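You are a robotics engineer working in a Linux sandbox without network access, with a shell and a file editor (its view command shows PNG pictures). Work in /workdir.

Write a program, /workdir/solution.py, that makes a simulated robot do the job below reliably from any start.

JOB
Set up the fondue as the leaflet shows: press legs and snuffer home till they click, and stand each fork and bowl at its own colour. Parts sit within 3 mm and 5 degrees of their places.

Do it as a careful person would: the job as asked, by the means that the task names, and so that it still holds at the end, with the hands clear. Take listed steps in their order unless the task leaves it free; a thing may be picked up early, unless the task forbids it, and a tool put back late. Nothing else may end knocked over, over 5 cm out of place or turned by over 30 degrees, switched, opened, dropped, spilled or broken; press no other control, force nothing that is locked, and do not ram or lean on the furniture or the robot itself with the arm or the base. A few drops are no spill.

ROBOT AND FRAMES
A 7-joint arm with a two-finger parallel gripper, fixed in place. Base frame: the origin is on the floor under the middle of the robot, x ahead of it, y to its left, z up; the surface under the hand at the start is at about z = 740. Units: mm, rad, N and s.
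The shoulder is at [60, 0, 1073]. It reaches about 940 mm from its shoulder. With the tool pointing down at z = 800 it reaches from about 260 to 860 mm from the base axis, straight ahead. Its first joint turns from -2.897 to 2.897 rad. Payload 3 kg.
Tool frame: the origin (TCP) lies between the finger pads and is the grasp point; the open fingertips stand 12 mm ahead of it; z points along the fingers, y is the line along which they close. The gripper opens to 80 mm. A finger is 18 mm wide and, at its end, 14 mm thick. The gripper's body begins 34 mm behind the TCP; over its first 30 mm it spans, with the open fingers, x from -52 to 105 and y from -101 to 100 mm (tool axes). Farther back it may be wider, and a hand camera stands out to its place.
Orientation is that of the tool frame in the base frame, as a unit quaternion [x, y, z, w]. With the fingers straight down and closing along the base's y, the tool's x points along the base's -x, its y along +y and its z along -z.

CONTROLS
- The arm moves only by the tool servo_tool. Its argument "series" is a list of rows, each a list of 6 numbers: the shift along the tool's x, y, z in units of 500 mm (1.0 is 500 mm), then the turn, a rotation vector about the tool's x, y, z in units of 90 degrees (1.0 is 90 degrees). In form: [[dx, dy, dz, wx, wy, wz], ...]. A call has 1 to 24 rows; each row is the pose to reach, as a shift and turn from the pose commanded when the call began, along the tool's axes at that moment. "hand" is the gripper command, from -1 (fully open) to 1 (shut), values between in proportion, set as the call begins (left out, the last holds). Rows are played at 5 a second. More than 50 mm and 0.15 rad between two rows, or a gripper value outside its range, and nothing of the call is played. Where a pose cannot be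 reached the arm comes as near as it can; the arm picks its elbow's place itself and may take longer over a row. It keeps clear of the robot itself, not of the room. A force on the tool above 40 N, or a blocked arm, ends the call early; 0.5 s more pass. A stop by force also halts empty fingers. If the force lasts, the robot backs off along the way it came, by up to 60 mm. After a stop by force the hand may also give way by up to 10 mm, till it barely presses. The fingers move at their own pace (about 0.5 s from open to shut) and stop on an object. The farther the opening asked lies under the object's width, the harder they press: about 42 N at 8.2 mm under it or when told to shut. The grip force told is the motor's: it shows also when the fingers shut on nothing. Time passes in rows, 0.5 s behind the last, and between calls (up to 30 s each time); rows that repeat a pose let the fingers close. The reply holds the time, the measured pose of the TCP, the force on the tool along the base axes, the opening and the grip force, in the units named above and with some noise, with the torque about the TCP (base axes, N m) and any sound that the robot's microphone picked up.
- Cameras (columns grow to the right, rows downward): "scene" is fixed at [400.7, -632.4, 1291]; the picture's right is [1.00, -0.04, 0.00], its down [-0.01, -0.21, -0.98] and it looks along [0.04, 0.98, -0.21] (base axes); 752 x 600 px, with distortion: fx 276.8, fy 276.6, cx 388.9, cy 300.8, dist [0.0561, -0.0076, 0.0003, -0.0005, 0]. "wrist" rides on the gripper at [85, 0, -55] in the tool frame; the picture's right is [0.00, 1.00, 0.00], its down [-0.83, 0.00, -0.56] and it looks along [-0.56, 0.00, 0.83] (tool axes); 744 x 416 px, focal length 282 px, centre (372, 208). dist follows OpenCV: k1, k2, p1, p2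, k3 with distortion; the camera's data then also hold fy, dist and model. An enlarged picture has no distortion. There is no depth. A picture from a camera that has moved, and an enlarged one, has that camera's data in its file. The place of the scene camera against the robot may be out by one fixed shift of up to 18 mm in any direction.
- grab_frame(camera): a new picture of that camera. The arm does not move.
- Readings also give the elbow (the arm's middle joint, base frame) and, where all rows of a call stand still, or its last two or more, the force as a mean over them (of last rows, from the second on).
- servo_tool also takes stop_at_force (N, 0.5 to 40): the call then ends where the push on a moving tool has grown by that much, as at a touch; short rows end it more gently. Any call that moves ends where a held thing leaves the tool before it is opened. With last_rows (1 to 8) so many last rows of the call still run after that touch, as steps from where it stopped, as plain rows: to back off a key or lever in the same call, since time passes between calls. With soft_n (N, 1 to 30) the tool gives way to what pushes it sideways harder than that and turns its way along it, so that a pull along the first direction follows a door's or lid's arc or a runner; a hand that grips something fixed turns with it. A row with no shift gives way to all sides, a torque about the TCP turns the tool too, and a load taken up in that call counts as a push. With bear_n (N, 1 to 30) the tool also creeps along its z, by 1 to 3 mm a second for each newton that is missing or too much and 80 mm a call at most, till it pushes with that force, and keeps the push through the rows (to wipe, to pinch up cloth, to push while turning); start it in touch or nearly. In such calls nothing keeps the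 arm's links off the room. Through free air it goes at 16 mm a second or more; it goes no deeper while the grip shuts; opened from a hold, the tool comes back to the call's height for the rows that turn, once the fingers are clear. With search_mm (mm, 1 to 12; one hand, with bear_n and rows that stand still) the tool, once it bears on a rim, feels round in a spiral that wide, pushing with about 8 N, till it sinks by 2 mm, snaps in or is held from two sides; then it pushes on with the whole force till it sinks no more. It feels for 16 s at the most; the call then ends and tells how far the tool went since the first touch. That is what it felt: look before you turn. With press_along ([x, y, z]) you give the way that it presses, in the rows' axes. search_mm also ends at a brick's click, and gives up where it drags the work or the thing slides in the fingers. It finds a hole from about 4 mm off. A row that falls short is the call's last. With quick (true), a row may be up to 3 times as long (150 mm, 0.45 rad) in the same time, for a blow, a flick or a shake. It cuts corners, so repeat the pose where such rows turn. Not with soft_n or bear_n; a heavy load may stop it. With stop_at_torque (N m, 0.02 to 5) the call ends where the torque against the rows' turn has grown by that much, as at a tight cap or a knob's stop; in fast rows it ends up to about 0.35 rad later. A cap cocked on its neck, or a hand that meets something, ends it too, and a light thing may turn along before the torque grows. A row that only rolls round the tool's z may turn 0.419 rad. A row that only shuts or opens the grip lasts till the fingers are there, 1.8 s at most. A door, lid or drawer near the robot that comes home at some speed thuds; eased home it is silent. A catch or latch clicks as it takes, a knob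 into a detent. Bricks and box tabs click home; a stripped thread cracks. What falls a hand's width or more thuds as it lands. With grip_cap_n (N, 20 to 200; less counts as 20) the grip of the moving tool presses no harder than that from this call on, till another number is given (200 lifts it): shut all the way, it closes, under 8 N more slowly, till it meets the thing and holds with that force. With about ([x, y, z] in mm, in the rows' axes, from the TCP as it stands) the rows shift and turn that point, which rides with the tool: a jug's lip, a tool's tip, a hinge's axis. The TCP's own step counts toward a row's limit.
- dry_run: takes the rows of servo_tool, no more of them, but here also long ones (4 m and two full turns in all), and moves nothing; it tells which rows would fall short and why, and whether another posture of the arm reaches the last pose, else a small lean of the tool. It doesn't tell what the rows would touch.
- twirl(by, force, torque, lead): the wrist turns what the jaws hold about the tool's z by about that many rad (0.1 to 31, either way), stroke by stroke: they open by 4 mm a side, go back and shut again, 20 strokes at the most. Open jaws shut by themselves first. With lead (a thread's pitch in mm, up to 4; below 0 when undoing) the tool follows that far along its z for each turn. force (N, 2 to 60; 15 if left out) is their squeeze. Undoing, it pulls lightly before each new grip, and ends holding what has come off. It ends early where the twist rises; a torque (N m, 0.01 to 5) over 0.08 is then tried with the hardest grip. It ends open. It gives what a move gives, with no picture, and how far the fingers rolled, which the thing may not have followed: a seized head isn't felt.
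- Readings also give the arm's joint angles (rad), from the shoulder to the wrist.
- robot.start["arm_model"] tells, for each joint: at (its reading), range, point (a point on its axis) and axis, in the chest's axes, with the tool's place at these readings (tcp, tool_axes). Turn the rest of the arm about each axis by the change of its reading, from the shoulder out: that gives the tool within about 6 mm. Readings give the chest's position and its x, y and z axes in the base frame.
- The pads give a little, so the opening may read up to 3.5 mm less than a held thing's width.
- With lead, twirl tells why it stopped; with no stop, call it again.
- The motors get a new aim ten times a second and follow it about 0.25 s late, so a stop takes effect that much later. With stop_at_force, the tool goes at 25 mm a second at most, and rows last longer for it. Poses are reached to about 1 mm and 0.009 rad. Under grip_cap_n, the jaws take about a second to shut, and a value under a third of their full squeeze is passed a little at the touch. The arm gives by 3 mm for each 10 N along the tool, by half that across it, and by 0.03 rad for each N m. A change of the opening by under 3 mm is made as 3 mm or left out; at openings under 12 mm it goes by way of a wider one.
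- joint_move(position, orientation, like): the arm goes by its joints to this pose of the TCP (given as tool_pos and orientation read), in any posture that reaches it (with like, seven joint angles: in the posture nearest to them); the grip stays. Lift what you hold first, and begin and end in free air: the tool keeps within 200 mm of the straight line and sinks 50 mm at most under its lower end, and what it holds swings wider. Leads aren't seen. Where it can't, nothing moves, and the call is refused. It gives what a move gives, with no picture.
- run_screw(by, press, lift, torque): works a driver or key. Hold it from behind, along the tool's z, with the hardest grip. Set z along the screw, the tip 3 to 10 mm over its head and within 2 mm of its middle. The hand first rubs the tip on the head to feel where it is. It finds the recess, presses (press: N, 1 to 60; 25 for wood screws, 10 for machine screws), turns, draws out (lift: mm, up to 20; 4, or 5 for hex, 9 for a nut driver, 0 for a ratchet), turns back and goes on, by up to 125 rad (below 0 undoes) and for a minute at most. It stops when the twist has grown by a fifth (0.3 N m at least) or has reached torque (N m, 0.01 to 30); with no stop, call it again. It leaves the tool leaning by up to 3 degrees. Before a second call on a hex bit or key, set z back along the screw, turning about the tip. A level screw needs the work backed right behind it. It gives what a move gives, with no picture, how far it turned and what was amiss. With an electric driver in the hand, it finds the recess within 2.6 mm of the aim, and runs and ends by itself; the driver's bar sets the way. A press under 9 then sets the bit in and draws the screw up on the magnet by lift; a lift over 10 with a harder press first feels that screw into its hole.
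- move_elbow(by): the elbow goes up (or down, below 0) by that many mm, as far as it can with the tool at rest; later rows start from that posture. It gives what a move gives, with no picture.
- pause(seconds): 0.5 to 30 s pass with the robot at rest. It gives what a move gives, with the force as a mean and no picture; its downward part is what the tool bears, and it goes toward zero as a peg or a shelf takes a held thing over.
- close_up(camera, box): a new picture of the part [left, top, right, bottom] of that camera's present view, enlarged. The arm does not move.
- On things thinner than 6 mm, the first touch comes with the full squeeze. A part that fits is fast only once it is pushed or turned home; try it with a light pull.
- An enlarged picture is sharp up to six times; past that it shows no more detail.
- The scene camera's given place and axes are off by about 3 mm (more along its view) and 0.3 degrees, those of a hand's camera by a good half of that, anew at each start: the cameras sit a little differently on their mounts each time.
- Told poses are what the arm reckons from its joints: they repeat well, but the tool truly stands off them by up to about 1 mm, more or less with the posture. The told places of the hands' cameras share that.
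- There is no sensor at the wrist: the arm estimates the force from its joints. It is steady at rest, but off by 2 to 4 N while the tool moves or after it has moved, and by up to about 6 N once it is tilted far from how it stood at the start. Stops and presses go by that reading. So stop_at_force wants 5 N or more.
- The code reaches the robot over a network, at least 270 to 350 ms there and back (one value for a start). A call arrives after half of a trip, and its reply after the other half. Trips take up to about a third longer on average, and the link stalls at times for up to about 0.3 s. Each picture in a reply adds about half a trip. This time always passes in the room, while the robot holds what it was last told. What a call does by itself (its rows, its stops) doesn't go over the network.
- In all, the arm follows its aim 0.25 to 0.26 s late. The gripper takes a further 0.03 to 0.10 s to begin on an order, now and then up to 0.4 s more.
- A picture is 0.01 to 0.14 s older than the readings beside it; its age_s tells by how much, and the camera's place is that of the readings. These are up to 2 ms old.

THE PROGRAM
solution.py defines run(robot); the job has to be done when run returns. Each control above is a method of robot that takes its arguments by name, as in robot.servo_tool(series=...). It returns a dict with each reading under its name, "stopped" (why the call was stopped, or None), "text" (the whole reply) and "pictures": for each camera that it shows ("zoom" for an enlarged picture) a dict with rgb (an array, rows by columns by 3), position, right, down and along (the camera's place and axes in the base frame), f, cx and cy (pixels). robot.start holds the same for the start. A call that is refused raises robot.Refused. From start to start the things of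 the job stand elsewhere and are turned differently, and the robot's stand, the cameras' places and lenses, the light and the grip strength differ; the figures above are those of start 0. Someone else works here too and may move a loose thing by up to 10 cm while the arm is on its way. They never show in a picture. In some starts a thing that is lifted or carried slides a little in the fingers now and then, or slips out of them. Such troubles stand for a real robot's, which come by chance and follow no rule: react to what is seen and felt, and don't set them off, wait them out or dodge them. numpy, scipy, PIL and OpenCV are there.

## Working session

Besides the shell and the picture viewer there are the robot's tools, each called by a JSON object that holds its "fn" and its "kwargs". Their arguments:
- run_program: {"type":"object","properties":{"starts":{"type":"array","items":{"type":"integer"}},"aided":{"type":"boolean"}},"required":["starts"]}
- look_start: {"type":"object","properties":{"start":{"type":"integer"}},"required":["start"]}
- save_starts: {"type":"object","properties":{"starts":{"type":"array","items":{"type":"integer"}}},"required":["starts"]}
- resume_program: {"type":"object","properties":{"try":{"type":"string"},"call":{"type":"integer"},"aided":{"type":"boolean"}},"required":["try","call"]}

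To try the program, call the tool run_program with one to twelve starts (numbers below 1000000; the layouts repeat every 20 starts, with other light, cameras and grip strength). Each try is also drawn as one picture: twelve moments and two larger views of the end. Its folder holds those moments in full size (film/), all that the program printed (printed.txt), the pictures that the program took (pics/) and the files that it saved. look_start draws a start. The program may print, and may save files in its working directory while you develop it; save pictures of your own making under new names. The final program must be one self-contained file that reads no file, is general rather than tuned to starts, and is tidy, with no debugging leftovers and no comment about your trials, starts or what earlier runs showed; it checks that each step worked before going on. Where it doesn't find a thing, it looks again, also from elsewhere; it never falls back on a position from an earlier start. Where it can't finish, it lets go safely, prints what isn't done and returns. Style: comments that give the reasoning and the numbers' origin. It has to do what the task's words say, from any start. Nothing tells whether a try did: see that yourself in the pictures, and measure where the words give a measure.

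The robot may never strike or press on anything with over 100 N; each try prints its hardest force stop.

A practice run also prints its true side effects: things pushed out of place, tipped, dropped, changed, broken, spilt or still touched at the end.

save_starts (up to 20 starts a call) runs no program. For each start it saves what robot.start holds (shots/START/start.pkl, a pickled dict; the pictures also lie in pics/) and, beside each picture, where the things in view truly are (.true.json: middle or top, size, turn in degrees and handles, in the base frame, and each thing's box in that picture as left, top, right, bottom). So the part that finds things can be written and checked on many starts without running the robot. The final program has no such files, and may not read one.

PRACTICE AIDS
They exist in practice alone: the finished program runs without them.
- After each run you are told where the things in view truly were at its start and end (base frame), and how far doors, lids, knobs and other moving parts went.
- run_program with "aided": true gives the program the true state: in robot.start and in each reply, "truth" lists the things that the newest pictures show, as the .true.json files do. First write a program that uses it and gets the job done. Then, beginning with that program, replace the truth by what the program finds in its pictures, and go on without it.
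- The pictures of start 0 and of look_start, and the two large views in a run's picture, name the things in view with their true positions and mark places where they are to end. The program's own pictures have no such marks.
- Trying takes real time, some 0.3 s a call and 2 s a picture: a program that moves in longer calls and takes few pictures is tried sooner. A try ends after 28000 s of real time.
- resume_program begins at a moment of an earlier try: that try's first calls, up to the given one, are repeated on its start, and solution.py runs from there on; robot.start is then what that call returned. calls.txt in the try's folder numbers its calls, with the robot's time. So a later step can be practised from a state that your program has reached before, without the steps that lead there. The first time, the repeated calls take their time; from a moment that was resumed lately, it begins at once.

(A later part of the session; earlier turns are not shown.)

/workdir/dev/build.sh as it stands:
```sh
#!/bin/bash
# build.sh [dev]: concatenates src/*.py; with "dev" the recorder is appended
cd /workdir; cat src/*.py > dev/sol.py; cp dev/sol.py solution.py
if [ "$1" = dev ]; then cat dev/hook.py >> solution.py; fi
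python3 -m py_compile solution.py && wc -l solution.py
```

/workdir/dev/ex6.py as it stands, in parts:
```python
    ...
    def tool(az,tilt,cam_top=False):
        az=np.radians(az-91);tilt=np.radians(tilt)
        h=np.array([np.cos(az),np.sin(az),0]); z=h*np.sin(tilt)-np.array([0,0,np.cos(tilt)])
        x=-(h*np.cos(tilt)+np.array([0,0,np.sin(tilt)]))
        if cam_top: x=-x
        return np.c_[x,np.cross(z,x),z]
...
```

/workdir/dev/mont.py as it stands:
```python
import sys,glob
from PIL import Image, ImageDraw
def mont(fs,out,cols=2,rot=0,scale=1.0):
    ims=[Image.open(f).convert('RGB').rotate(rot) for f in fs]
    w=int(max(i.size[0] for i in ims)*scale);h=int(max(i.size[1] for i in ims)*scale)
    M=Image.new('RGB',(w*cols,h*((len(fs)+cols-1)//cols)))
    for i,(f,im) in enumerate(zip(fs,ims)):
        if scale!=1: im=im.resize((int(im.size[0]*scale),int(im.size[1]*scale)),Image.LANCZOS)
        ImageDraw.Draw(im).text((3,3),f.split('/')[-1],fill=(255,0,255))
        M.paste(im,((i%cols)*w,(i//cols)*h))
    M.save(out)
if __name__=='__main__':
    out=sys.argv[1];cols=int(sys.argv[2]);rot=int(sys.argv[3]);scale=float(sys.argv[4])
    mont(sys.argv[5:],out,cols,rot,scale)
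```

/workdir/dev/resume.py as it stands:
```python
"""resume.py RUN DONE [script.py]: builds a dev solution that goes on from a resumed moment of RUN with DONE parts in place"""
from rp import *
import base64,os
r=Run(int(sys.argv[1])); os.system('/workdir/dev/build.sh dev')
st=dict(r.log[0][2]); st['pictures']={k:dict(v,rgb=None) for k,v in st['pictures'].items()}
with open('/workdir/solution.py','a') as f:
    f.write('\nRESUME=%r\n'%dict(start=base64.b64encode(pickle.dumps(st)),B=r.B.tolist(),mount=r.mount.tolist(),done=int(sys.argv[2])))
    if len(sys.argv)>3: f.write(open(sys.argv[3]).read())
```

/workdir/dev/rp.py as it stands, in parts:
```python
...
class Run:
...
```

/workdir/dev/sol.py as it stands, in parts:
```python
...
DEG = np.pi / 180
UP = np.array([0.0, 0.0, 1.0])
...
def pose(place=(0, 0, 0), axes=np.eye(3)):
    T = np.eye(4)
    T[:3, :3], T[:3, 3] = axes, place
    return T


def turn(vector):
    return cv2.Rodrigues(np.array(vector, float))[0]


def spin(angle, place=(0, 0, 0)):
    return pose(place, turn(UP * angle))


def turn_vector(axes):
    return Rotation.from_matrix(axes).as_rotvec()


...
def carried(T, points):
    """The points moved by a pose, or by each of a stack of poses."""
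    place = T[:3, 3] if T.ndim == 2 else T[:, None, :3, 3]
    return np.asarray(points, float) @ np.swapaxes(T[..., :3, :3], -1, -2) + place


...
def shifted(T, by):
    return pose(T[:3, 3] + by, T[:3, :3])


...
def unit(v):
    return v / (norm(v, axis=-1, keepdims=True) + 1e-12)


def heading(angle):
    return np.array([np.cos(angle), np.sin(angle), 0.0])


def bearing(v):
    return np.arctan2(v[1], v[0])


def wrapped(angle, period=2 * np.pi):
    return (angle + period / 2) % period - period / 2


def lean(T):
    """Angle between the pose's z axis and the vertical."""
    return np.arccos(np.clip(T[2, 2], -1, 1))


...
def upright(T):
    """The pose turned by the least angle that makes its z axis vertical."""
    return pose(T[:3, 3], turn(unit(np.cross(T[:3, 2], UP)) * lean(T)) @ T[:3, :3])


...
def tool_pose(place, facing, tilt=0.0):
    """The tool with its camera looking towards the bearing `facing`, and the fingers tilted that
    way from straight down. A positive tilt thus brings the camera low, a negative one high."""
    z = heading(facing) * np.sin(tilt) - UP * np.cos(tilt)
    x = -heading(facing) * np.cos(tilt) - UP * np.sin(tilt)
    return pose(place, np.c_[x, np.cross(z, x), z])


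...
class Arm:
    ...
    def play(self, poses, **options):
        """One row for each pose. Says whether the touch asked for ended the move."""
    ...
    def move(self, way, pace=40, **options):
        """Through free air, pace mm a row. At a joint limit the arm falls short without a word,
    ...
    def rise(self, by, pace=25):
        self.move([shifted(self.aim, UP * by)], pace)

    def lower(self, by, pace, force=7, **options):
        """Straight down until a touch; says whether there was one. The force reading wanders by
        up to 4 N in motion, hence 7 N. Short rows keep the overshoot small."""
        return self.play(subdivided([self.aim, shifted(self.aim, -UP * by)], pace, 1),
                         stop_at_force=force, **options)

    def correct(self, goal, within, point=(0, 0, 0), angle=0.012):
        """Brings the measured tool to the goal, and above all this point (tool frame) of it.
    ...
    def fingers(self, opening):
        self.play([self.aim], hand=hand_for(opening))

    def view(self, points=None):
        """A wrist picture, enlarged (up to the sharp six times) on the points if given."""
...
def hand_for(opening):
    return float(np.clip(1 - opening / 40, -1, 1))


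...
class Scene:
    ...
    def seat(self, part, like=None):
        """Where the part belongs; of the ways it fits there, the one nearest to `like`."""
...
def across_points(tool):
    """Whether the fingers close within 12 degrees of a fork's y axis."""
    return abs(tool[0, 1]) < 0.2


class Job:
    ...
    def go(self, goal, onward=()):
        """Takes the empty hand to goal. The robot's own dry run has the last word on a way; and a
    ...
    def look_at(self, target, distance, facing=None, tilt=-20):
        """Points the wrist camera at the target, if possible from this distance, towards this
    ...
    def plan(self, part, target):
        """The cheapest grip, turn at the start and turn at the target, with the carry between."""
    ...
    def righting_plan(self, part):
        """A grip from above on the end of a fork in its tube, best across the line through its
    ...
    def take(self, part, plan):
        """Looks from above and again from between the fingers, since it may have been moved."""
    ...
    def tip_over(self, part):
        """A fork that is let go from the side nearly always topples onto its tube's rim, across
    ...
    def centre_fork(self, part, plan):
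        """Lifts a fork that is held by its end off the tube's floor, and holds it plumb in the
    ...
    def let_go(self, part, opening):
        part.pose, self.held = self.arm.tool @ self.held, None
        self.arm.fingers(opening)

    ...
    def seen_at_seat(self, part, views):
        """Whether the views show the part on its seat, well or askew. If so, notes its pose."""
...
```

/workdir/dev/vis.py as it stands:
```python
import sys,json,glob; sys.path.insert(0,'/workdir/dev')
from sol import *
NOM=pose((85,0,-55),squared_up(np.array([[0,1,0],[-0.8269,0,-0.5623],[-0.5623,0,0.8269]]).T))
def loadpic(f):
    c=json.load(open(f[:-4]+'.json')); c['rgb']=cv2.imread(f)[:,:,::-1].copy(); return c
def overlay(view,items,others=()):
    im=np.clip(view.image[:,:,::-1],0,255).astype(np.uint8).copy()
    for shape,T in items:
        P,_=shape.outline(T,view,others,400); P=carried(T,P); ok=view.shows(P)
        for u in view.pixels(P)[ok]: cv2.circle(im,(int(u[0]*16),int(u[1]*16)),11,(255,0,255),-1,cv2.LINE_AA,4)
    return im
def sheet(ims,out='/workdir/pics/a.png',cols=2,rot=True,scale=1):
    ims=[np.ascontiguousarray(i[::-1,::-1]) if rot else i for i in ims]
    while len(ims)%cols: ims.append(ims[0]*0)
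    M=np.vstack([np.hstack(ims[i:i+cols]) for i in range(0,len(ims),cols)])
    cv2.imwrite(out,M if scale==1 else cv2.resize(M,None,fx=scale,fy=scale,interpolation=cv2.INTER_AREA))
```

```bash
cd /workdir; python3 dev/mont.py /tmp/m.png 2 0 1.0 runs/024_start3/pics/452_zoom.png runs/024_start3/pics/455_zoom.png runs/024_start3/pics/496_zoom.png runs/024_start3/pics/503_zoom.png; ls runs/005_start9/pics | wc -l; ls runs/005_start9/pics | grep png | tr '\n' ' '
```

```text
66
000_scene.png 000_wrist.png 002_wrist.png 003_zoom.png 004_zoom.png 005_zoom.png 008_wrist.png 009_zoom.png 010_zoom.png 011_zoom.png 013_wrist.png 015_zoom.png 016_zoom.png 017_zoom.png 018_zoom.png 020_wrist.png 022_zoom.png 023_zoom.png 024_zoom.png 026_wrist.png 027_zoom.png 028_zoom.png 033_wrist.png 034_zoom.png 035_zoom.png 036_zoom.png 038_wrist.png 040_zoom.png 041_zoom.png 042_zoom.png 045_wrist.png 046_zoom.png 047_zoom.png 
```

View /tmp/m.png

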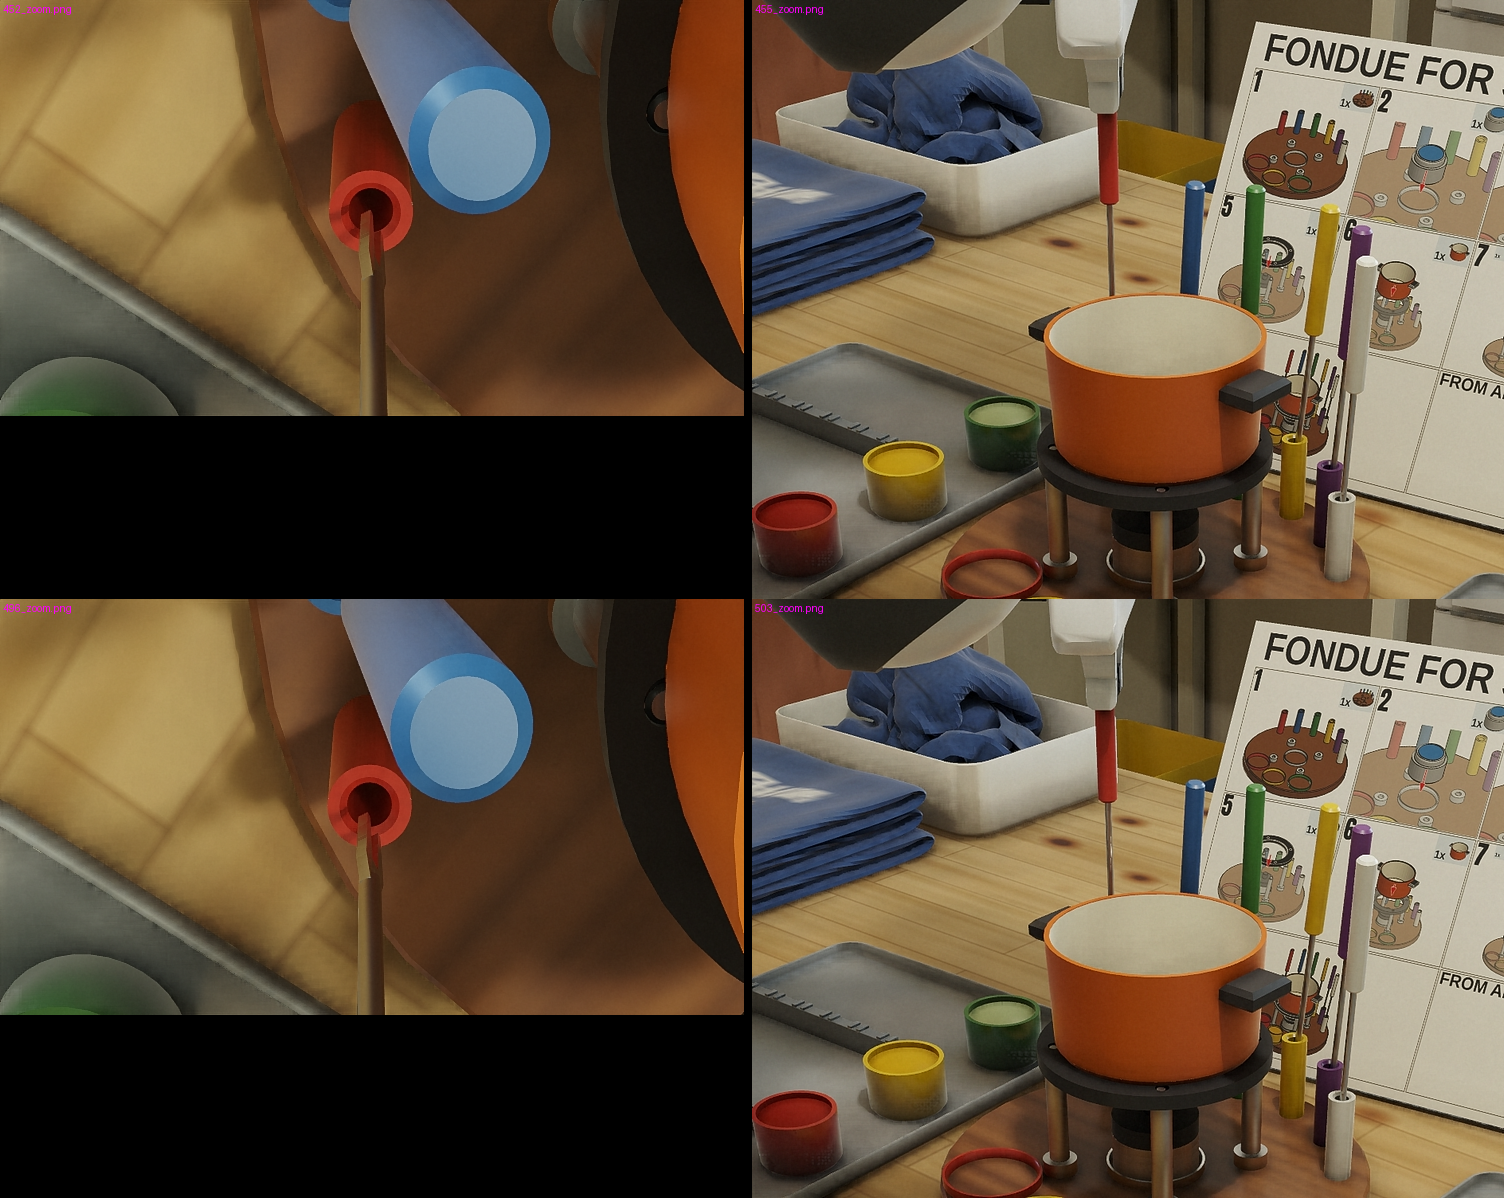

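```bash
cd /workdir; cat > dev/s25.py <<'E'
RESUME['survey']=0
def SCRIPT(j):
    arm,sc=j.arm,j.scene
    B=j.board.pose=j.board.pose@pose((1.6,-0.8,0))
    for p in sc.parts[:8]: p.pose=sc.seat(p); p.done=True; p.untouched=False
    sc.parts=sc.parts[:14]
    for f,yaw,ld in zip(sc.forks,(53,67,82,75,68,37),(-37,-20,-2,-12,-12,141)):
        f.untouched=False
        f.pose=pose(sc.seat(f)[:3,3],B[:3,:3]@turn(np.cross(UP,heading(ld*DEG))*5*DEG)@turn(UP*yaw*DEG))
    def tr(part):
        s=sc.seat(part)[:3,3]
        f=[t for t in _S['truth'] if 'fork' in t['name'] and norm(np.array(t['centre'][:2])-s[:2])<20]
        return f[0] if f else None
    def txy(v): 
        x=unit(arm.tool[:3,0]*(1,1,0)); y=unit(arm.tool[:3,1]*(1,1,0)); return '(%.1f %.1f)'%(v[:2]@x[:2],v[:2]@y[:2])
    def state(part):
        s=sc.seat(part)[:3,3]; t=tr(part)
        return 'tip%s mid%s top%s'%(txy(part.pose[:3,3]-s),txy(part.middle-s),txy(carried(part.pose,UP*210)-s))+(' TRUE mid%s t%d y%d'%(txy(np.array(t['centre'])-s),t.get('tilt',0),wrapped(t['yaw']*DEG-bearing(arm.tool[:3,0]),np.pi)/DEG) if t else '')
    def sync(part):
        t=tr(part)
        if t: part.pose=part.pose@spin(wrapped(t['yaw']*DEG-bearing(upright(part.pose)[:3,0]),np.pi))
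    j.look_at(j.board.middle+UP*60,300,bearing(B[:3,1])); v=arm.view()
    for f in sc.forks:
        j.seen_at_seat(f,[v]); y0=bearing(f.pose[:3,0]); sync(f); _p('SYNC',f.name,'%.0f'%(wrapped(bearing(f.pose[:3,0])-y0,np.pi)/DEG),state(f))
    def look(part):
        j.seen_at_seat(part,[arm.view(part.hull)]); return carried(inv(arm.tool)@part.pose,UP*201)
    def cycle(part,variant):
        sync(part); plan=j.righting_plan(part)
        if not plan.grip: _p('TRIAL no grip',part.name); return False
        j.take(part,plan); _p('TRIAL',part.name,variant,'aligned' if across_points(plan.tool) else 'TURN','before',state(part))
        j.centre_fork(part,plan)
        if not across_points(plan.tool):
            j.tip_over(part); j.let_go(part,20)
        else:
            if variant=='F': arm.move([shifted(arm.aim,-UP*((arm.tool@j.held)[2,3]-sc.seat(part)[2,3]+0.5))],1); part.pose=arm.tool@j.held; arm.view(part.hull)
            _p('TRIAL    held',state(part),'z %.1f'%(part.pose[2,3]-sc.seat(part)[2,3]))
            j.let_go(part,13 if variant=='C' else 22)
            if variant=='C': look(part); _p('TRIAL    in cage',state(part)); arm.fingers(22)
            top=look(part); _p('TRIAL    free',state(part),'in tool',top[:2].round(1))
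            for _ in range(6):
                if not (abs(top[0])<8 and abs(top[1])>3.5): break
                side=np.sign(top[1])*unit(arm.tool[:3,1]*(1,1,0))
                past=(arm.tool[:3,3]-part.pose[:3,3])@side
                arm.play([shifted(arm.aim,-side*np.clip(past,0.6,2))]*2,hand=hand_for(13)); arm.fingers(22)
                top=look(part); _p('TRIAL    caged',state(part),'in tool',top[:2].round(1))
        return True
    def push(part,steps):
        for d in steps:
            top=look(part); y=unit(arm.tool[:3,1]*(1,1,0)); home=arm.aim; t0=carried(part.pose,UP*210)
            reach=(arm.gap-12)/2-top[1]*np.sign(d)
            arm.move([shifted(home,-y*np.sign(d)*(reach-1.5))],1)
            arm.move([shifted(home,-y*np.sign(d)*(reach+abs(d)))],0.25)
            look(part); s1=state(part); moved=carried(part.pose,UP*210)-t0
            arm.move([shifted(home,-y*np.sign(d)*(reach-1.5))],0.25); arm.move([home],2)
            look(part); _p('TRIAL    push',d,'moved',txy(moved),s1,'| after',state(part))
            if lean(part.pose)>1*DEG: return
    def up(part):
        arm.rise(34,15); look(part)
    def turn90(part):
        T=shifted(tool_pose(carried(part.pose,UP*201),bearing(-arm.tool[:3,0])),UP*34)
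        for s in (90,-90):
            G=T@spin(s*DEG)
            try:
                j.go(G,[shifted(G,-UP*34)]); break
            except Mishap as m: _p('FAILED turn',m)
        arm.fingers(24); arm.lower(34,5); arm.correct(shifted(G,-UP*34),0.7)
    white,purple,yellow,green,blue,red=sc.forks
    k=0; pushes=0
    for part,n in ((red,6),(blue,6),(green,4),(yellow,4),(purple,4),(white,6)):
        for i in range(n):
            try:
                if not cycle(part,'DFDC'[k%4]): break
                k+=1
                if lean(part.pose)<1*DEG:
                    if i>=n-2: up(part); break
                    if part in (red,white) and pushes<3:
                        pushes+=1; up(part); turn90(part); push(part,(1,2,3,4,5,6,8))
                    else: push(part,(0.4,0.8,1.2,1.6,2.2,3,4))
                up(part)
            except Mishap as m:
                _p('FAILED',m); j.held=None
                with suppress(Mishap): arm.fingers(24); arm.rise(60); look(part)
E
cd dev && python3 resume.py 12 8 s25.py
```

```text
1914 solution.py
```

{"fn": "resume_program", "kwargs": {"try": "022_start3", "call": 382, "aided": true}}

```text
start 3: the program ran to its end; ended at 1578 s after 612 calls; force stops 0; side effects: none; picture: runs/026_start3/film.png
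truly, at the start (base frame, mm): fondue board middle [467.0, 325.0, 777.0], turned -45.0 degrees; fondue burner middle [651.0, -49.0, 761.0], turned -45.0 degrees; pot ring middle [575.0, 76.0, 756.0], turned -45.0 degrees; fondue pot middle [699.0, 190.0, 781.0], turned -45.0 degrees; fondue fork middle [144.0, 606.0, 764.0], turned -43.0 degrees; fondue fork middle [166.0, 585.0, 764.0], turned -43.0 degrees; fondue fork middle [189.0, 563.0, 764.0], turned -43.0 degrees; fondue fork middle [211.0, 542.0, 764.0], turned -43.0 degrees; fondue fork middle [234.0, 521.0, 764.0], turned -43.0 degrees; fondue fork middle [256.0, 499.0, 764.0], turned -43.0 degrees; sauce bowl middle [232.0, 385.0, 762.0], turned -43.0 degrees; sauce bowl middle [301.0, 458.0, 762.0], turned -43.0 degrees; sauce bowl middle [370.0, 530.0, 762.0], turned -43.0 degrees; burner snuffer middle [714.0, 14.0, 757.0], turned -45.0 degrees; stove leg middle [759.0, 90.0, 786.0], turned -45.0 degrees; stove leg middle [790.0, 59.0, 786.0], turned -45.0 degrees
truly, at the end (base frame, mm): fondue board middle [468.0, 324.0, 777.0], turned -45.0 degrees; fondue burner middle [468.0, 324.0, 777.0], turned -39.0 degrees; pot ring middle [469.0, 324.0, 842.0], turned -45.0 degrees; fondue pot middle [470.0, 324.0, 878.0], turned -45.0 degrees; fondue fork middle [455.0, 441.0, 865.0], turned 16.0 degrees; fondue fork middle [488.0, 434.0, 865.0], turned 29.0 degrees; fondue fork middle [534.0, 421.0, 865.0], turned 28.0 degrees; fondue fork middle [572.0, 393.0, 865.0], turned 43.0 degrees; fondue fork middle [583.0, 348.0, 865.0], turned 25.0 degrees; fondue fork middle [581.0, 303.0, 865.0], turned 7.0 degrees; sauce bowl middle [232.0, 385.0, 762.0], turned -43.0 degrees; sauce bowl middle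 [301.0, 457.0, 762.0], turned -43.0 degrees; sauce bowl middle [370.0, 530.0, 762.0], turned -43.0 degrees; burner snuffer middle [468.0, 324.0, 800.0], turned -46.0 degrees; stove leg middle [530.0, 324.0, 803.0], turned -47.0 degrees; stove leg middle [406.0, 324.0, 803.0], turned -45.0 degrees
p in tool [ 4.8  4.6 71.4] tcp-tip 8.7
[597 1296s]    see board v597 (0.6 -0.4 -0.1 lean 0.0 yaw 0) score 0.58 moved [ 0.1 -0.7 -0.1]
[597 1297s]    see white fork v597 (98.7 68.9 20.4 lean 4.9 yaw 51) score 0.67 moved [ 2.3 -0.6  0.4]
[597 1297s]   at seat True off [-6.2  2.5  0.1] lean 4.9 tip [ 2.3 -0.6  0.4] top in tool [0.4 0.5 1.2] tcp-tip 9.4
[598 1299s]   took gap 11.9 held [0.3 0.  1.3]
[598 1299s] TRIAL white fork C aligned before tip(-2.1 -1.2) mid(5.3 4.0) top(12.6 9.2) TRUE mid(5.6 3.7) t5 y-9
[603 1309s]    see board v603 (-0.1 0.7 0.2 lean 0.0 yaw -0) score 0.69 moved [0.5 0.5 0.2]
[603 1309s]    see white fork v603 (96.8 67.5 21.7 lean 0.6 yaw 51) score 0.75 moved [0.2 0.2 0.3]
[603 1309s]   centred [ 0.  -0.2  1.7] lean [ 0.4  -0.08] 0.56 tool lean 0.16 offset -10
[603 1309s] TRIAL    held tip(0.0 -0.2) mid(1.0 -0.5) top(2.0 -0.9) TRUE mid(2.1 -0.7) t0 y-9 z 1.7
[605 1315s]    see board v605 (-0.1 -0.2 -0.1 lean 0.0 yaw -0) score 0.71 moved [-0.2 -0.  -0.1]
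[605 1315s]    see white fork v605 (96.3 67.6 19.7 lean 0.1 yaw 51) score 0.78 moved [-0.3  0.2 -0.3]
[605 1315s]   at seat True off [-0.4 -0.  -0.3] lean 0.2 tip [-0.3  0.2 -0.3] top in tool [-1.   0.5  2.8] tcp-tip -1.1
[605 1315s] TRIAL    in cage tip(0.2 0.3) mid(0.3 -0.0) top(0.4 -0.3) TRUE mid(1.5 0.4) t0 y-9
[607 1320s]    see board v607 (0.1 -0.0 -0.0 lean 0.0 yaw 0) score 0.71 moved [ 0.1 -0.1 -0. ]
[607 1321s]    see white fork v607 (96.2 67.3 19.6 lean 1.6 yaw 52) score 0.81 moved [-0.6  0.  -0.4]
[607 1321s]   at seat True off [-0.  -2.9 -0.4] lean 1.7 tip [-0.6  0.  -0.4] top in tool [-0.5 -4.8  3.1] tcp-tip -1.1
[607 1321s] TRIAL    free tip(0.6 0.2) mid(0.8 -2.9) top(1.0 -5.9) TRUE mid(1.5 -2.8) t2 y-9 in tool [-0.5 -4.8]
[610 1328s]    see board v610 (-0.2 0.1 0.3 lean 0.0 yaw -0) score 0.68 moved [-0.1  0.2  0.3]
[610 1328s]    see white fork v610 (96.4 68.1 19.8 lean 1.4 yaw 52) score 0.78 moved [ 0.1  0.4 -0.2]
[610 1328s]   at seat True off [-2.5  0.3 -0.2] lean 1.4 tip [ 0.1  0.4 -0.2] top in tool [3.4 1.5 2.6] tcp-tip -0.6
[610 1328s] TRIAL    caged tip(-0.2 0.4) mid(2.3 0.9) top(4.8 1.3) TRUE mid(3.5 0.7) t1 y-8 in tool [3.4 1.5]
[612 1330s]    see board v612 (0.0 -0.1 -0.3 lean 0.0 yaw 0) score 0.77 moved [-0.  -0.1 -0.3]
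[612 1330s]    see white fork v612 (96.4 67.9 19.9 lean 1.4 yaw 52) score 0.76 moved [-0.   0.3 -0.1]
[612 1330s]   at seat True off [-2.5  0.2 -0.1] lean 1.3 tip [-0.   0.3 -0.1] top in tool [ 3.1  1.6 37.7] tcp-tip -0.7
[612 1330s] END cpu 93
```

```bash
cd /workdir; grep -E 'TRIAL|SYNC|FAILED' runs/026_start3/printed.txt | sed -E 's/^\[([0-9]+) [0-9]+s\] (TRIAL)?/\1/; s/ fork//' | cut -c1-200
```

```text
4SYNC white 1 tip(-2.6 1.6) mid(5.0 -6.7) top(12.5 -14.9) TRUE mid(6.5 -7.0) t6 y-37
4SYNC purple 6 tip(-1.0 1.8) mid(1.3 -7.3) top(3.6 -16.4) TRUE mid(1.9 -7.4) t5 y-17
4SYNC yellow 5 tip(-0.9 2.8) mid(-0.2 -8.6) top(0.5 -19.9) TRUE mid(1.1 -8.7) t6 y-3
4SYNC green -1 tip(-1.9 0.2) mid(0.5 -4.5) top(3.0 -9.3) TRUE mid(2.0 -5.0) t3 y-16
4SYNC blue 6 tip(-2.0 1.8) mid(0.7 -7.6) top(3.4 -17.0) TRUE mid(1.2 -7.9) t5 y-16
4SYNC red 25 tip(2.0 0.5) mid(-3.3 6.3) top(-8.6 12.2) TRUE mid(-2.7 6.2) t5 y-28
12 red D aligned before tip(0.5 -2.1) mid(-0.9 6.9) top(-2.3 15.9) TRUE mid(-0.5 6.8) t5 y0
17    held tip(0.3 -0.5) mid(0.5 0.2) top(0.7 0.9) TRUE mid(1.6 0.1) t0 y0 z 1.3
19    free tip(-1.6 -1.1) mid(6.6 2.7) top(14.8 6.5) TRUE mid(7.1 2.7) t5 y0 in tool [13.1  5.6]
29 red F aligned before tip(-2.3 -1.3) mid(6.3 2.5) top(14.8 6.3) TRUE mid(7.0 2.6) t5 y0
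37    held tip(0.4 0.2) mid(1.0 -0.1) top(1.6 -0.3) TRUE mid(1.6 0.2) t0 y0 z -0.3
39    free tip(0.2 -0.1) mid(0.2 -0.1) top(0.3 -0.2) TRUE mid(0.5 -0.1) t0 y0 in tool [-0.6  0.4]
58    push 1 moved (-0.4 -1.0) tip(0.1 -0.8) mid(-0.6 -1.2) top(-1.2 -1.6) TRUE mid(-0.2 -1.6) t0 y-89 | after tip(2.6 -0.5) mid(-7.8 -0.6) top(-18.1 -0.8) TRUE mid(-7.6 -1.4) t5 y-89
68 red D aligned before tip(0.6 2.0) mid(0.7 -7.5) top(0.8 -16.9) TRUE mid(0.6 -7.9) t5 y0
74    held tip(-0.0 0.7) mid(-0.6 -0.0) top(-1.3 -0.7) TRUE mid(-0.4 -0.6) t0 y0 z 1.2
76    free tip(1.5 0.9) mid(-7.2 -2.4) top(-15.9 -5.8) TRUE mid(-6.0 -2.4) t5 y0 in tool [-14.5  -4.6]
86 red C aligned before tip(1.4 0.8) mid(-7.0 -2.5) top(-15.4 -5.9) TRUE mid(-5.9 -2.2) t5 y0
95    held tip(-0.4 0.3) mid(-0.2 0.1) top(-0.1 -0.0) TRUE mid(0.7 -0.3) t0 y0 z 2.1
97    in cage tip(1.6 0.1) mid(-7.1 0.0) top(-15.9 -0.0) TRUE mid(-6.5 -0.2) t5 y0
99    free tip(1.6 0.1) mid(-7.2 0.0) top(-16.0 -0.1) TRUE mid(-6.6 -0.3) t5 y0 in tool [-14.5   0.2]
108 red D aligned before tip(1.6 0.0) mid(-7.2 -0.1) top(-15.9 -0.3) TRUE mid(-6.8 -0.6) t5 y0
111    held tip(0.2 -0.1) mid(0.4 0.2) top(0.6 0.5) TRUE mid(0.8 -0.5) t0 y0 z 2.2
113    free tip(-2.0 0.2) mid(6.5 -3.1) top(15.1 -6.4) TRUE mid(6.6 -3.0) t5 y0 in tool [13.6 -6.2]
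124 red F aligned before tip(-2.3 0.2) mid(6.1 -2.9) top(14.5 -5.9) TRUE mid(6.4 -2.5) t5 y0
136    held tip(0.4 -0.3) mid(-0.8 -0.4) top(-1.9 -0.4) TRUE mid(-0.2 -0.5) t0 y0 z 0.1
138    free tip(1.7 -0.8) mid(-7.4 -0.8) top(-16.4 -0.9) TRUE mid(-6.4 -1.4) t5 y0 in tool [-13.8  -0.1]
150 blue D aligned before tip(-0.7 2.2) mid(-3.0 -7.5) top(-5.3 -17.2) TRUE mid(-2.3 -7.7) t5 y10
155    held tip(0.2 -0.3) mid(0.7 -0.5) top(1.3 -0.6) TRUE mid(1.7 -0.1) t0 y11 z 1.7
157    free tip(-0.0 -0.2) mid(2.4 -3.0) top(4.9 -5.8) TRUE mid(3.7 -2.6) t2 y10 in tool [ 3.2 -4.8]
160    caged tip(-0.0 -0.1) mid(2.9 -0.7) top(5.8 -1.3) TRUE mid(4.0 -0.4) t2 y10 in tool [ 4.  -0.5]
170 blue C aligned before tip(-0.7 -0.1) mid(2.7 -0.7) top(6.1 -1.3) TRUE mid(3.9 -0.4) t2 y10
174    held tip(-0.4 -0.4) mid(-0.4 -0.3) top(-0.4 -0.2) TRUE mid(0.6 -0.4) t0 y10 z 1.9
176    in cage tip(2.2 -0.2) mid(-7.3 -1.7) top(-16.8 -3.2) TRUE mid(-6.2 -1.8) t5 y9
178    free tip(1.6 -0.2) mid(-7.4 -1.7) top(-16.3 -3.2) TRUE mid(-6.2 -1.8) t5 y9 in tool [-15.3  -2.8]
189 blue D aligned before tip(0.9 -0.4) mid(-7.6 -1.5) top(-16.0 -2.6) TRUE mid(-6.2 -1.5) t5 y11
192    held tip(-0.1 -0.1) mid(-0.6 -0.1) top(-1.0 -0.1) TRUE mid(0.5 -0.4) t0 y10 z 1.1
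194    free tip(2.1 -0.2) mid(-7.1 1.8) top(-16.3 3.9) TRUE mid(-6.4 1.3) t5 y10 in tool [-15.    4.1]
203 blue F aligned before tip(1.1 -0.5) mid(-7.1 1.6) top(-15.3 3.7) TRUE mid(-6.4 1.3) t5 y10
211    held tip(0.0 0.8) mid(0.1 0.9) top(0.1 1.1) TRUE mid(1.2 0.9) t0 y9 z -0.2
213    free tip(0.5 0.8) mid(-0.5 0.8) top(-1.5 0.7) TRUE mid(0.5 0.7) t1 y9 in tool [-1.8 -0.2]
220    push 0.4 moved (15.3 -2.8) tip(-2.5 0.8) mid(6.4 -0.8) top(15.4 -2.5) TRUE mid(7.0 -1.2) t5 y8 | after tip(-1.9 0.8) mid(6.5 -0.9) top(15.0 -2.5) TRUE mid(7.4 -1.1) t5 y8
230FAILED it is not between the fingers
239FAILED it is not between the fingers
249 green D aligned before tip(-0.9 -0.1) mid(-0.3 -5.2) top(0.3 -10.4) TRUE mid(0.6 -5.2) t3 y0
252    held tip(-0.6 -0.3) mid(-0.6 -0.1) top(-0.5 0.1) TRUE mid(0.9 -0.3) t0 y0 z 1.6
254    free tip(0.4 -0.3) mid(0.5 -0.4) top(0.6 -0.5) TRUE mid(0.9 -0.3) t0 y0 in tool [ 1.2 -0.5]
261    push 0.4 moved (-0.1 0.2) tip(0.5 -0.3) mid(0.5 -0.4) top(0.5 -0.4) TRUE mid(1.0 -0.3) t0 y0 | after tip(0.2 -0.1) mid(0.2 -2.4) top(0.1 -4.7) TRUE mid(1.2 -2.5) t1 y0
272 green C aligned before tip(-0.8 2.8) mid(-0.4 -7.9) top(-0.1 -18.6) TRUE mid(0.4 -7.5) t6 y0
276    held tip(-0.2 0.4) mid(0.4 0.4) top(0.9 0.5) TRUE mid(2.0 0.4) t0 y0 z 1.4
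278    in cage tip(-2.2 0.3) mid(6.5 0.2) top(15.1 0.2) TRUE mid(7.4 0.8) t5 y0
280    free tip(-2.3 0.3) mid(6.5 0.2) top(15.2 0.2) TRUE mid(7.4 0.8) t5 y0 in tool [13.  -0.3]
291 green D aligned before tip(-2.5 0.1) mid(6.4 -0.0) top(15.2 -0.2) TRUE mid(7.6 -0.5) t5 y0
294    held tip(-0.2 0.9) mid(0.0 0.8) top(0.2 0.8) TRUE mid(1.6 1.2) t0 y0 z 1.7
296    free tip(0.2 0.8) mid(-2.4 3.3) top(-5.0 5.8) TRUE mid(-1.5 2.9) t2 y0 in tool [-5.   4.6]
299    caged tip(1.2 0.9) mid(-7.4 -1.0) top(-15.9 -2.9) TRUE mid(-6.6 -0.9) t5 y0 in tool [-15.1  -2.1]
310 green F aligned before tip(0.9 1.1) mid(-7.2 -0.9) top(-15.4 -2.9) TRUE mid(-6.4 -0.9) t5 y0
315    held tip(-0.0 0.1) mid(-0.1 -0.2) top(-0.1 -0.6) TRUE mid(1.1 -0.4) t0 y0 z -0.3
317    free tip(0.0 0.2) mid(0.1 -0.1) top(0.2 -0.4) TRUE mid(1.3 -0.3) t0 y0 in tool [0.4 0. ]
328 yellow D aligned before tip(-1.1 2.6) mid(0.9 -8.6) top(2.9 -19.9) TRUE mid(2.1 -8.3) t6 y-8
334    held tip(-1.0 -0.5) mid(-1.0 -0.4) top(-1.0 -0.2) TRUE mid(-0.3 -0.4) t0 y-8 z 1.2
336    free tip(-0.4 -0.5) mid(-3.2 0.4) top(-6.0 1.4) TRUE mid(-2.5 0.1) t1 y-8 in tool [-5.2  1.9]
347 yellow C aligned before tip(-0.9 -0.4) mid(-2.9 0.9) top(-4.8 2.2) TRUE mid(-1.5 1.4) t2 y0
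350    held tip(-0.4 -0.0) mid(-0.1 0.3) top(0.1 0.5) TRUE mid(1.8 0.7) t0 y0 z 0.8
352    in cage tip(1.8 -0.2) mid(-7.8 0.0) top(-17.4 0.3) TRUE mid(-7.4 0.3) t5 y0
354    free tip(2.0 -0.1) mid(-7.7 0.1) top(-17.4 0.3) TRUE mid(-7.4 0.3) t5 y0 in tool [-16.9  -0.3]
365 yellow D aligned before tip(1.4 -0.1) mid(-7.8 -0.2) top(-17.0 -0.3) TRUE mid(-6.8 -0.7) t5 y0
368    held tip(-0.1 -0.4) mid(0.2 -0.2) top(0.5 0.1) TRUE mid(1.1 -0.1) t0 y0 z 0.9
370    free tip(-1.2 -0.3) mid(6.5 -0.3) top(14.2 -0.2) TRUE mid(8.2 -0.4) t5 y0 in tool [13.1  0. ]
381 yellow F aligned before tip(-2.5 -0.5) mid(7.2 -0.5) top(16.9 -0.6) TRUE mid(8.2 -0.5) t5 y0
386    held tip(-0.7 0.2) mid(-0.2 0.2) top(0.3 0.2) TRUE mid(0.9 -0.0) t0 y0 z -0.2
388    free tip(2.3 0.3) mid(-7.9 -2.0) top(-18.0 -4.3) TRUE mid(-5.9 -1.5) t5 y0 in tool [-17.7  -3.9]
398 purple D aligned before tip(-1.0 2.1) mid(-1.5 -7.5) top(-2.0 -17.2) TRUE mid(-0.7 -7.2) t5 y0
401    held tip(0.0 0.0) mid(-0.1 -0.1) top(-0.3 -0.2) TRUE mid(0.9 0.4) t0 y0 z 1.6
403    free tip(-2.0 -0.4) mid(6.3 2.7) top(14.7 5.7) TRUE mid(7.6 2.6) t5 y0 in tool [14.7  5.7]
413 purple C aligned before tip(-2.5 -0.3) mid(6.3 2.7) top(15.1 5.8) TRUE mid(6.9 2.1) t5 y0
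416    held tip(-0.3 -0.2) mid(-0.2 0.2) top(-0.1 0.5) TRUE mid(1.0 0.3) t0 y0 z 2.1
418    in cage tip(-0.1 0.1) mid(-0.1 0.3) top(-0.1 0.5) TRUE mid(-6.5 2.1) t5 y-1
420    free tip(-0.1 0.1) mid(-0.1 0.3) top(-0.1 0.5) TRUE mid(-6.5 2.0) t5 y-1 in tool [0.5 0. ]
427    push 0.4 moved (0.0 0.0) tip(1.3 -0.5) mid(-7.4 1.6) top(-16.2 3.7) TRUE mid(-6.6 2.0) t5 y-1 | after tip(2.3 -0.4) mid(-7.4 1.6) top(-17.1 3.7) TRUE mid(-6.6 1.9) t5 y-1
438 purple D aligned before tip(1.2 -0.6) mid(-7.2 1.7) top(-15.5 3.9) TRUE mid(-5.9 1.0) t5 y0
443    held tip(-0.8 0.5) mid(-0.8 0.1) top(-0.9 -0.4) TRUE mid(0.0 -0.3) t0 y0 z 1.1
445    free tip(0.7 0.4) mid(-8.3 1.3) top(-17.3 2.2) TRUE mid(-6.2 1.1) t5 y0 in tool [-16.1   2.6]
455 purple F aligned before tip(0.9 0.4) mid(-7.4 1.4) top(-15.7 2.4) TRUE mid(-5.9 1.5) t5 y0
461    held tip(0.3 0.6) mid(0.3 0.6) top(0.3 0.6) TRUE mid(1.0 0.4) t0 y0 z -0.0
463    free tip(0.4 0.6) mid(0.4 0.6) top(0.4 0.6) TRUE mid(1.1 0.5) t0 y0 in tool [0.5 0. ]
476 white D aligned before tip(0.2 3.0) mid(-0.9 -8.5) top(-1.9 -20.0) TRUE mid(-0.1 -9.3) t6 y4
482    held tip(0.3 1.0) mid(0.6 1.4) top(0.9 1.7) TRUE mid(1.6 0.8) t0 y3 z 1.2
484    free tip(-1.7 0.8) mid(6.8 -0.8) top(15.2 -2.3) TRUE mid(7.5 -0.9) t5 y3 in tool [13.8 -3.6]
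496 white C aligned before tip(-2.9 0.6) mid(6.3 -0.3) top(15.4 -1.1) TRUE mid(7.5 -0.2) t5 y0
501    held tip(0.1 -0.5) mid(0.6 -0.8) top(1.0 -1.0) TRUE mid(1.7 -1.0) t0 y0 z 1.7
503    in cage tip(0.6 0.1) mid(0.6 -0.7) top(0.6 -1.6) TRUE mid(1.9 -1.1) t0 y0
505    free tip(0.5 0.1) mid(0.5 -3.0) top(0.6 -6.1) TRUE mid(1.1 -3.3) t2 y0 in tool [-1.1 -4.6]
508    caged tip(0.8 0.1) mid(0.3 2.9) top(-0.2 5.7) TRUE mid(1.4 3.1) t2 y0 in tool [-2.1  4.9]
511    caged tip(0.7 0.1) mid(0.3 2.7) top(-0.1 5.4) TRUE mid(1.4 1.8) t2 y0 in tool [-1.1  5.3]
514    caged tip(0.2 -0.0) mid(0.3 -0.5) top(0.3 -0.9) TRUE mid(1.7 -0.9) t0 y0 in tool [-0.7 -0.3]
529    push 1 moved (0.8 -1.3) tip(-0.4 -0.8) mid(-0.3 -1.3) top(-0.1 -1.7) TRUE mid(-0.0 -1.5) t0 y-89 | after tip(2.7 1.2) mid(-8.6 -2.0) top(-19.8 -5.3) TRUE mid(-0.0 -3.6) t1 y-89
540 white D aligned before tip(-0.0 0.0) mid(2.4 -0.0) top(4.8 -0.0) TRUE mid(3.7 0.1) t1 y0
544    held tip(-0.6 -0.1) mid(-0.7 -0.3) top(-0.9 -0.4) TRUE mid(-0.4 -0.1) t0 y0 z 1.2
546    free tip(-1.8 0.0) mid(6.7 -0.8) top(15.3 -1.7) TRUE mid(7.9 -1.4) t5 y0 in tool [15.4 -1. ]
556 white F aligned before tip(-2.5 0.2) mid(6.4 -0.7) top(15.3 -1.6) TRUE mid(7.6 -1.3) t5 y0
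563    held tip(0.1 -0.2) mid(-0.0 -1.0) top(-0.1 -1.7) TRUE mid(0.7 -1.9) t0 y0 z 0.0
565    free tip(0.7 -0.7) mid(2.5 1.2) top(4.3 3.2) TRUE mid(3.3 1.3) t2 y0 in tool [4.  4.8]
568    caged tip(-0.2 -0.4) mid(3.0 -1.5) top(6.2 -2.6) TRUE mid(3.6 -1.7) t2 y0 in tool [ 5.7 -0.2]
580 white D aligned before tip(-0.9 -0.4) mid(2.9 -1.4) top(6.7 -2.5) TRUE mid(3.9 -1.6) t2 y-1
583    held tip(0.1 -0.4) mid(0.1 -0.1) top(0.1 0.1) TRUE mid(0.6 0.0) t0 y0 z 1.8
585    free tip(0.8 -0.5) mid(0.1 -2.7) top(-0.6 -4.9) TRUE mid(0.9 -3.0) t1 y0 in tool [-0.8 -4.9]
588    caged tip(-1.6 -1.1) mid(5.7 3.1) top(13.0 7.3) TRUE mid(6.2 2.6) t5 y0 in tool [12.4  6.3]
598 white C aligned before tip(-2.1 -1.2) mid(5.3 4.0) top(12.6 9.2) TRUE mid(5.6 3.7) t5 y-9
603    held tip(0.0 -0.2) mid(1.0 -0.5) top(2.0 -0.9) TRUE mid(2.1 -0.7) t0 y-9 z 1.7
605    in cage tip(0.2 0.3) mid(0.3 -0.0) top(0.4 -0.3) TRUE mid(1.5 0.4) t0 y-9
607    free tip(0.6 0.2) mid(0.8 -2.9) top(1.0 -5.9) TRUE mid(1.5 -2.8) t2 y-9 in tool [-0.5 -4.8]
610    caged tip(-0.2 0.4) mid(2.3 0.9) top(4.8 1.3) TRUE mid(3.5 0.7) t1 y-8 in tool [3.4 1.5]
```

```bash
cd /workdir; dev/x <<'E'
from rp import *
r=Run(26)
def tool(d): return pose(d['tool_pos'],Rotation.from_quat(d['orientation']).as_matrix())
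prev=None
for n,(k,kw,d) in enumerate(r.log):
    if 'tool_pos' not in d: continue
    if prev is not None and k=='servo_tool' and (30<=n<=39 or 125<=n<=138 or 204<=n<=213 or 382<=n<=388 or 557<=n<=565):
        row=np.array(kw['series'][-1]); D=inv(tool(prev))@tool(d)
        print(n,len(kw['series']),'cmd',(row[:3]*500).round(1),(row[3:]*90).round(2),'got',D[:3,3].round(1),(turn_vector(D[:3,:3])/DEG).round(2),'dq',((np.array(d['joint angles'])-prev['joint angles'])*1000).round().astype(int),'F',d['wrist_force'][2],'h' if 'hand' in kw else '')
    prev=d
print(r.log[37][2].get('orientation'),r.log[36][2]['text'])
E
```

```text
30 1 cmd [-0.2 -0.1 -2. ] [ 0. -0.  0.] got [-0.1 -0.2 -2. ] [-0.  0.  0.] dq [-3 -4  5 -2  5  2 -4] F -0.4 
31 2 cmd [-14.1  -5.8   1. ] [-2.06  4.68  0.23] got [-13.9  -5.7   0.9] [-2.24  4.43  0.48] dq [-10  66  -5 -63  55  54 -68] F 0.9 
32 1 cmd [ 0.6 -0.6  0.1] [ 0. -0. -0.] got [ 0.7 -1.5  0.4] [ 0.02 -0.11 -0.  ] dq [-6 -3  2  4  0 -2  0] F 2.1 
33 1 cmd [ 0.3  0.7 -0.3] [ 0. -0. -0.] got [ 0.2  1.8 -1. ] [-0. -0. -0.] dq [ 4 -2  1 -2  1  2  2] F 1.1 
34 1 cmd [ 0.1 -0.9  0.6] [ 0. -0. -0.] got [ 0.3 -1.5  1. ] [-0. -0. -0.] dq [-4  0  0  5  0 -5 -2] F 0.7 
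36 2 cmd [-0.  -0.   1.7] [ 0. -0. -0.] got [0.1 0.3 1.5] [-0. -0. -0.] dq [ 4  2 -3  0 -3 -2  2] F 2.0 
38 1 cmd [0. 0. 0.] [ 0. -0. -0.] got [ 0.  -0.1 -0. ] [-0. -0. -0.] dq [0 0 0 0 2 0 0] F 1.7 h
125 1 cmd [-0.2  0.  -2. ] [ 0.  0. -0.] got [-0.  -0.  -2.2] [ 0. -0. -0.] dq [ 5 -3 -5 -2 -5  6  4] F -0.4 
126 2 cmd [-13.9   5.1   1.3] [1.66 4.6  0.62] got [-14.    4.6   1.9] [1.59 4.39 0.6 ] dq [-120   69   73 -122   23  144   -9] F 1.3 
127 1 cmd [ 0.7  0.2 -0.5] [-0.  0.  0.] got [ 0.8  0.5 -1. ] [-0.1  -0.13 -0.  ] dq [ 5 -3 -4  4 -4 -1  3] F 1.5 
128 1 cmd [ 0.4 -0.5  0.3] [-0.  0.  0.] got [-0.   0.   0.1] [0. 0. 0.] dq [ 0  0  0  0  0  0 -1] F 1.5 
129 1 cmd [ 0.4 -0.5  0.2] [-0.  0.  0.] got [ 1.1 -0.2  0.1] [ 0.26 -0.2   0.  ] dq [ 9 -2 -3  5 -5 -6  7] F 2.1 
131 1 cmd [-2.   0.3  0.3] [-0.22  0.53 -0.07] got [-2.7 -0.3  1.1] [-0.37  0.99 -0.13] dq [-28   7  16 -19  12  23 -14] F 0.2 
132 1 cmd [-0.8  0.1 -0.7] [-0. -0. -0.] got [ 0.2  0.1 -0.9] [ 0.  0. -0.] dq [ 16  12 -20   0  18   9  -9] F 0.3 
133 1 cmd [-0.9  0.   0.1] [-0. -0. -0.] got [-1.6  0.1  0.4] [0.1  0.13 0.  ] dq [-9  6  6 -7  1  3 -4] F 0.8 
135 2 cmd [-0.   0.   1.5] [-0. -0. -0.] got [0.2 0.1 0.9] [-0. -0.  0.] dq [ 0  0  0  1  0 -3  0] F 1.4 
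137 1 cmd [ 0.  0. -0.] [-0. -0. -0.] got [ 0.1  0.1 -0.1] [-0.11 -0.02 -0.  ] dq [0 0 0 0 0 2 0] F 1.6 h
204 1 cmd [ 0.2 -0.  -2. ] [-0.  0.  0.] got [ 0.2 -0.3 -2.4] [-0. -0.  0.] dq [ 2 -4 -1 -2 -1  4  2] F 1.9 
205 2 cmd [14.5 -3.2  1.6] [-1.14 -4.49 -0.21] got [13.9 -3.5  2.3] [-0.98 -4.36 -0.21] dq [ 114  -54  -68  136   10 -136  -18] F 0.0 
206 1 cmd [ 0.2  0.8 -0.6] [ 0. -0.  0.] got [ 0.8  1.8 -1.4] [ 0.02 -0.11 -0.11] dq [ 5 -2  0  0 -3  0  4] F 0.3 
207 1 cmd [-0.2 -0.7  0.6] [ 0. -0.  0.] got [-0.5 -1.7  1.6] [-0.  0.  0.] dq [-5  2  1  0  1 -2 -4] F 0.4 
208 1 cmd [ 0.2  0.7 -0.8] [ 0. -0.  0.] got [ 0.8  0.5 -1.5] [ 0.02 -0.11  0.  ] dq [ 7 -5 -3  3 -1 -2  2] F 0.5 
210 3 cmd [-0.  -0.   2.2] [ 0. -0.  0.] got [-0.3  0.5  1.9] [-0.02  0.11  0.  ] dq [-6  5  5 -1  3  0  0] F 1.0 
212 1 cmd [ 0. -0. -0.] [ 0. -0.  0.] got [ 0.  -0.1 -0.1] [-0.  0.  0.] dq [ 0  0 -2  0 -2  0  0] F 0.9 h
382 1 cmd [-0.2 -0.  -2. ] [-0. -0. -0.] got [-0.2  0.1 -2. ] [ 0. -0.  0.] dq [ 1 -4 -3 -2 -3  4  4] F -0.9 
383 2 cmd [-15.9   0.1   1.3] [-0.04  5.31  0.06] got [-15.6   0.1   1.4] [-0.07  5.15 -0.11] dq [ -83   81   42 -146  -14  160   26] F 1.3 
385 2 cmd [-0.   0.   1.6] [ 0.  0. -0.] got [ 0.1 -0.   1.3] [-0.06 -0.15  0.  ] dq [-2  0  2  1  2 -5 -2] F 0.5 
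387 1 cmd [ 0.  0. -0.] [ 0.  0. -0.] got [-0.1  0.   0.5] [0. 0. 0.] dq [ 0  1  1  2  0 -2  0] F 0.5 h
557 1 cmd [-0.2  0.  -2. ] [-0. -0.  0.] got [-0.1  0.  -2.2] [0.12 0.01 0.11] dq [ 3 -3 -5 -2 -6  2  4] F -0.1 
558 2 cmd [-14.6   1.8   1.1] [ 0.32  4.87 -0.23] got [-14.1   2.4   1.4] [ 0.08  4.71 -0.56] dq [-122   48   71 -120    7  141  -18] F 0.9 
559 1 cmd [ 0.  -1.2 -0.3] [-0.  0. -0.] got [-0.7 -1.5  0.2] [-0.24  0.22  0.12] dq [-7  0  2 -2  2  4 -3] F -0.1 
560 1 cmd [-0.  -0.6 -0.5] [-0.  0. -0.] got [ 0.1 -1.1 -1.1] [-0.    0.   -0.12] dq [ 2 -3 -2  2 -2  0  0] F 2.0 
562 3 cmd [-0.  -0.   2.7] [-0.  0. -0.] got [-0.   0.2  2.2] [ 0.   -0.    0.12] dq [-4  3  4  0  2 -4 -2] F 2.8 
564 1 cmd [-0. -0.  0.] [-0.  0. -0.] got [0.1 0.1 0. ] [-0.    0.   -0.12] dq [0 0 0 0 0 0 0] F 3.0 h
None t: 809.0
tool_pos: [447.2, 439.9, 961.4]
orientation: [-0.138, 0.99, 0.002, 0.001]
wrist_force: [2.3, 1.5, 2.0]
moment: [0.01, 0.32, 0.03]
finger_gap: 11.5
grasp_force: 37.8
joint angles: [-0.197, 0.515, 1.131, 2.026, -0.574, 0.958, 0.953]
elbow: [257.1, 37.0, 1330.9]
joints allow a turn about the tool's z of: [1.222, -4.887]
chest position: [0.1, -0.0, 1073.0]
chest axes: [[1.0, 0.0, 0.0], [0.0, 1.0, 0.0], [0.0, 0.0, 1.0]]
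```

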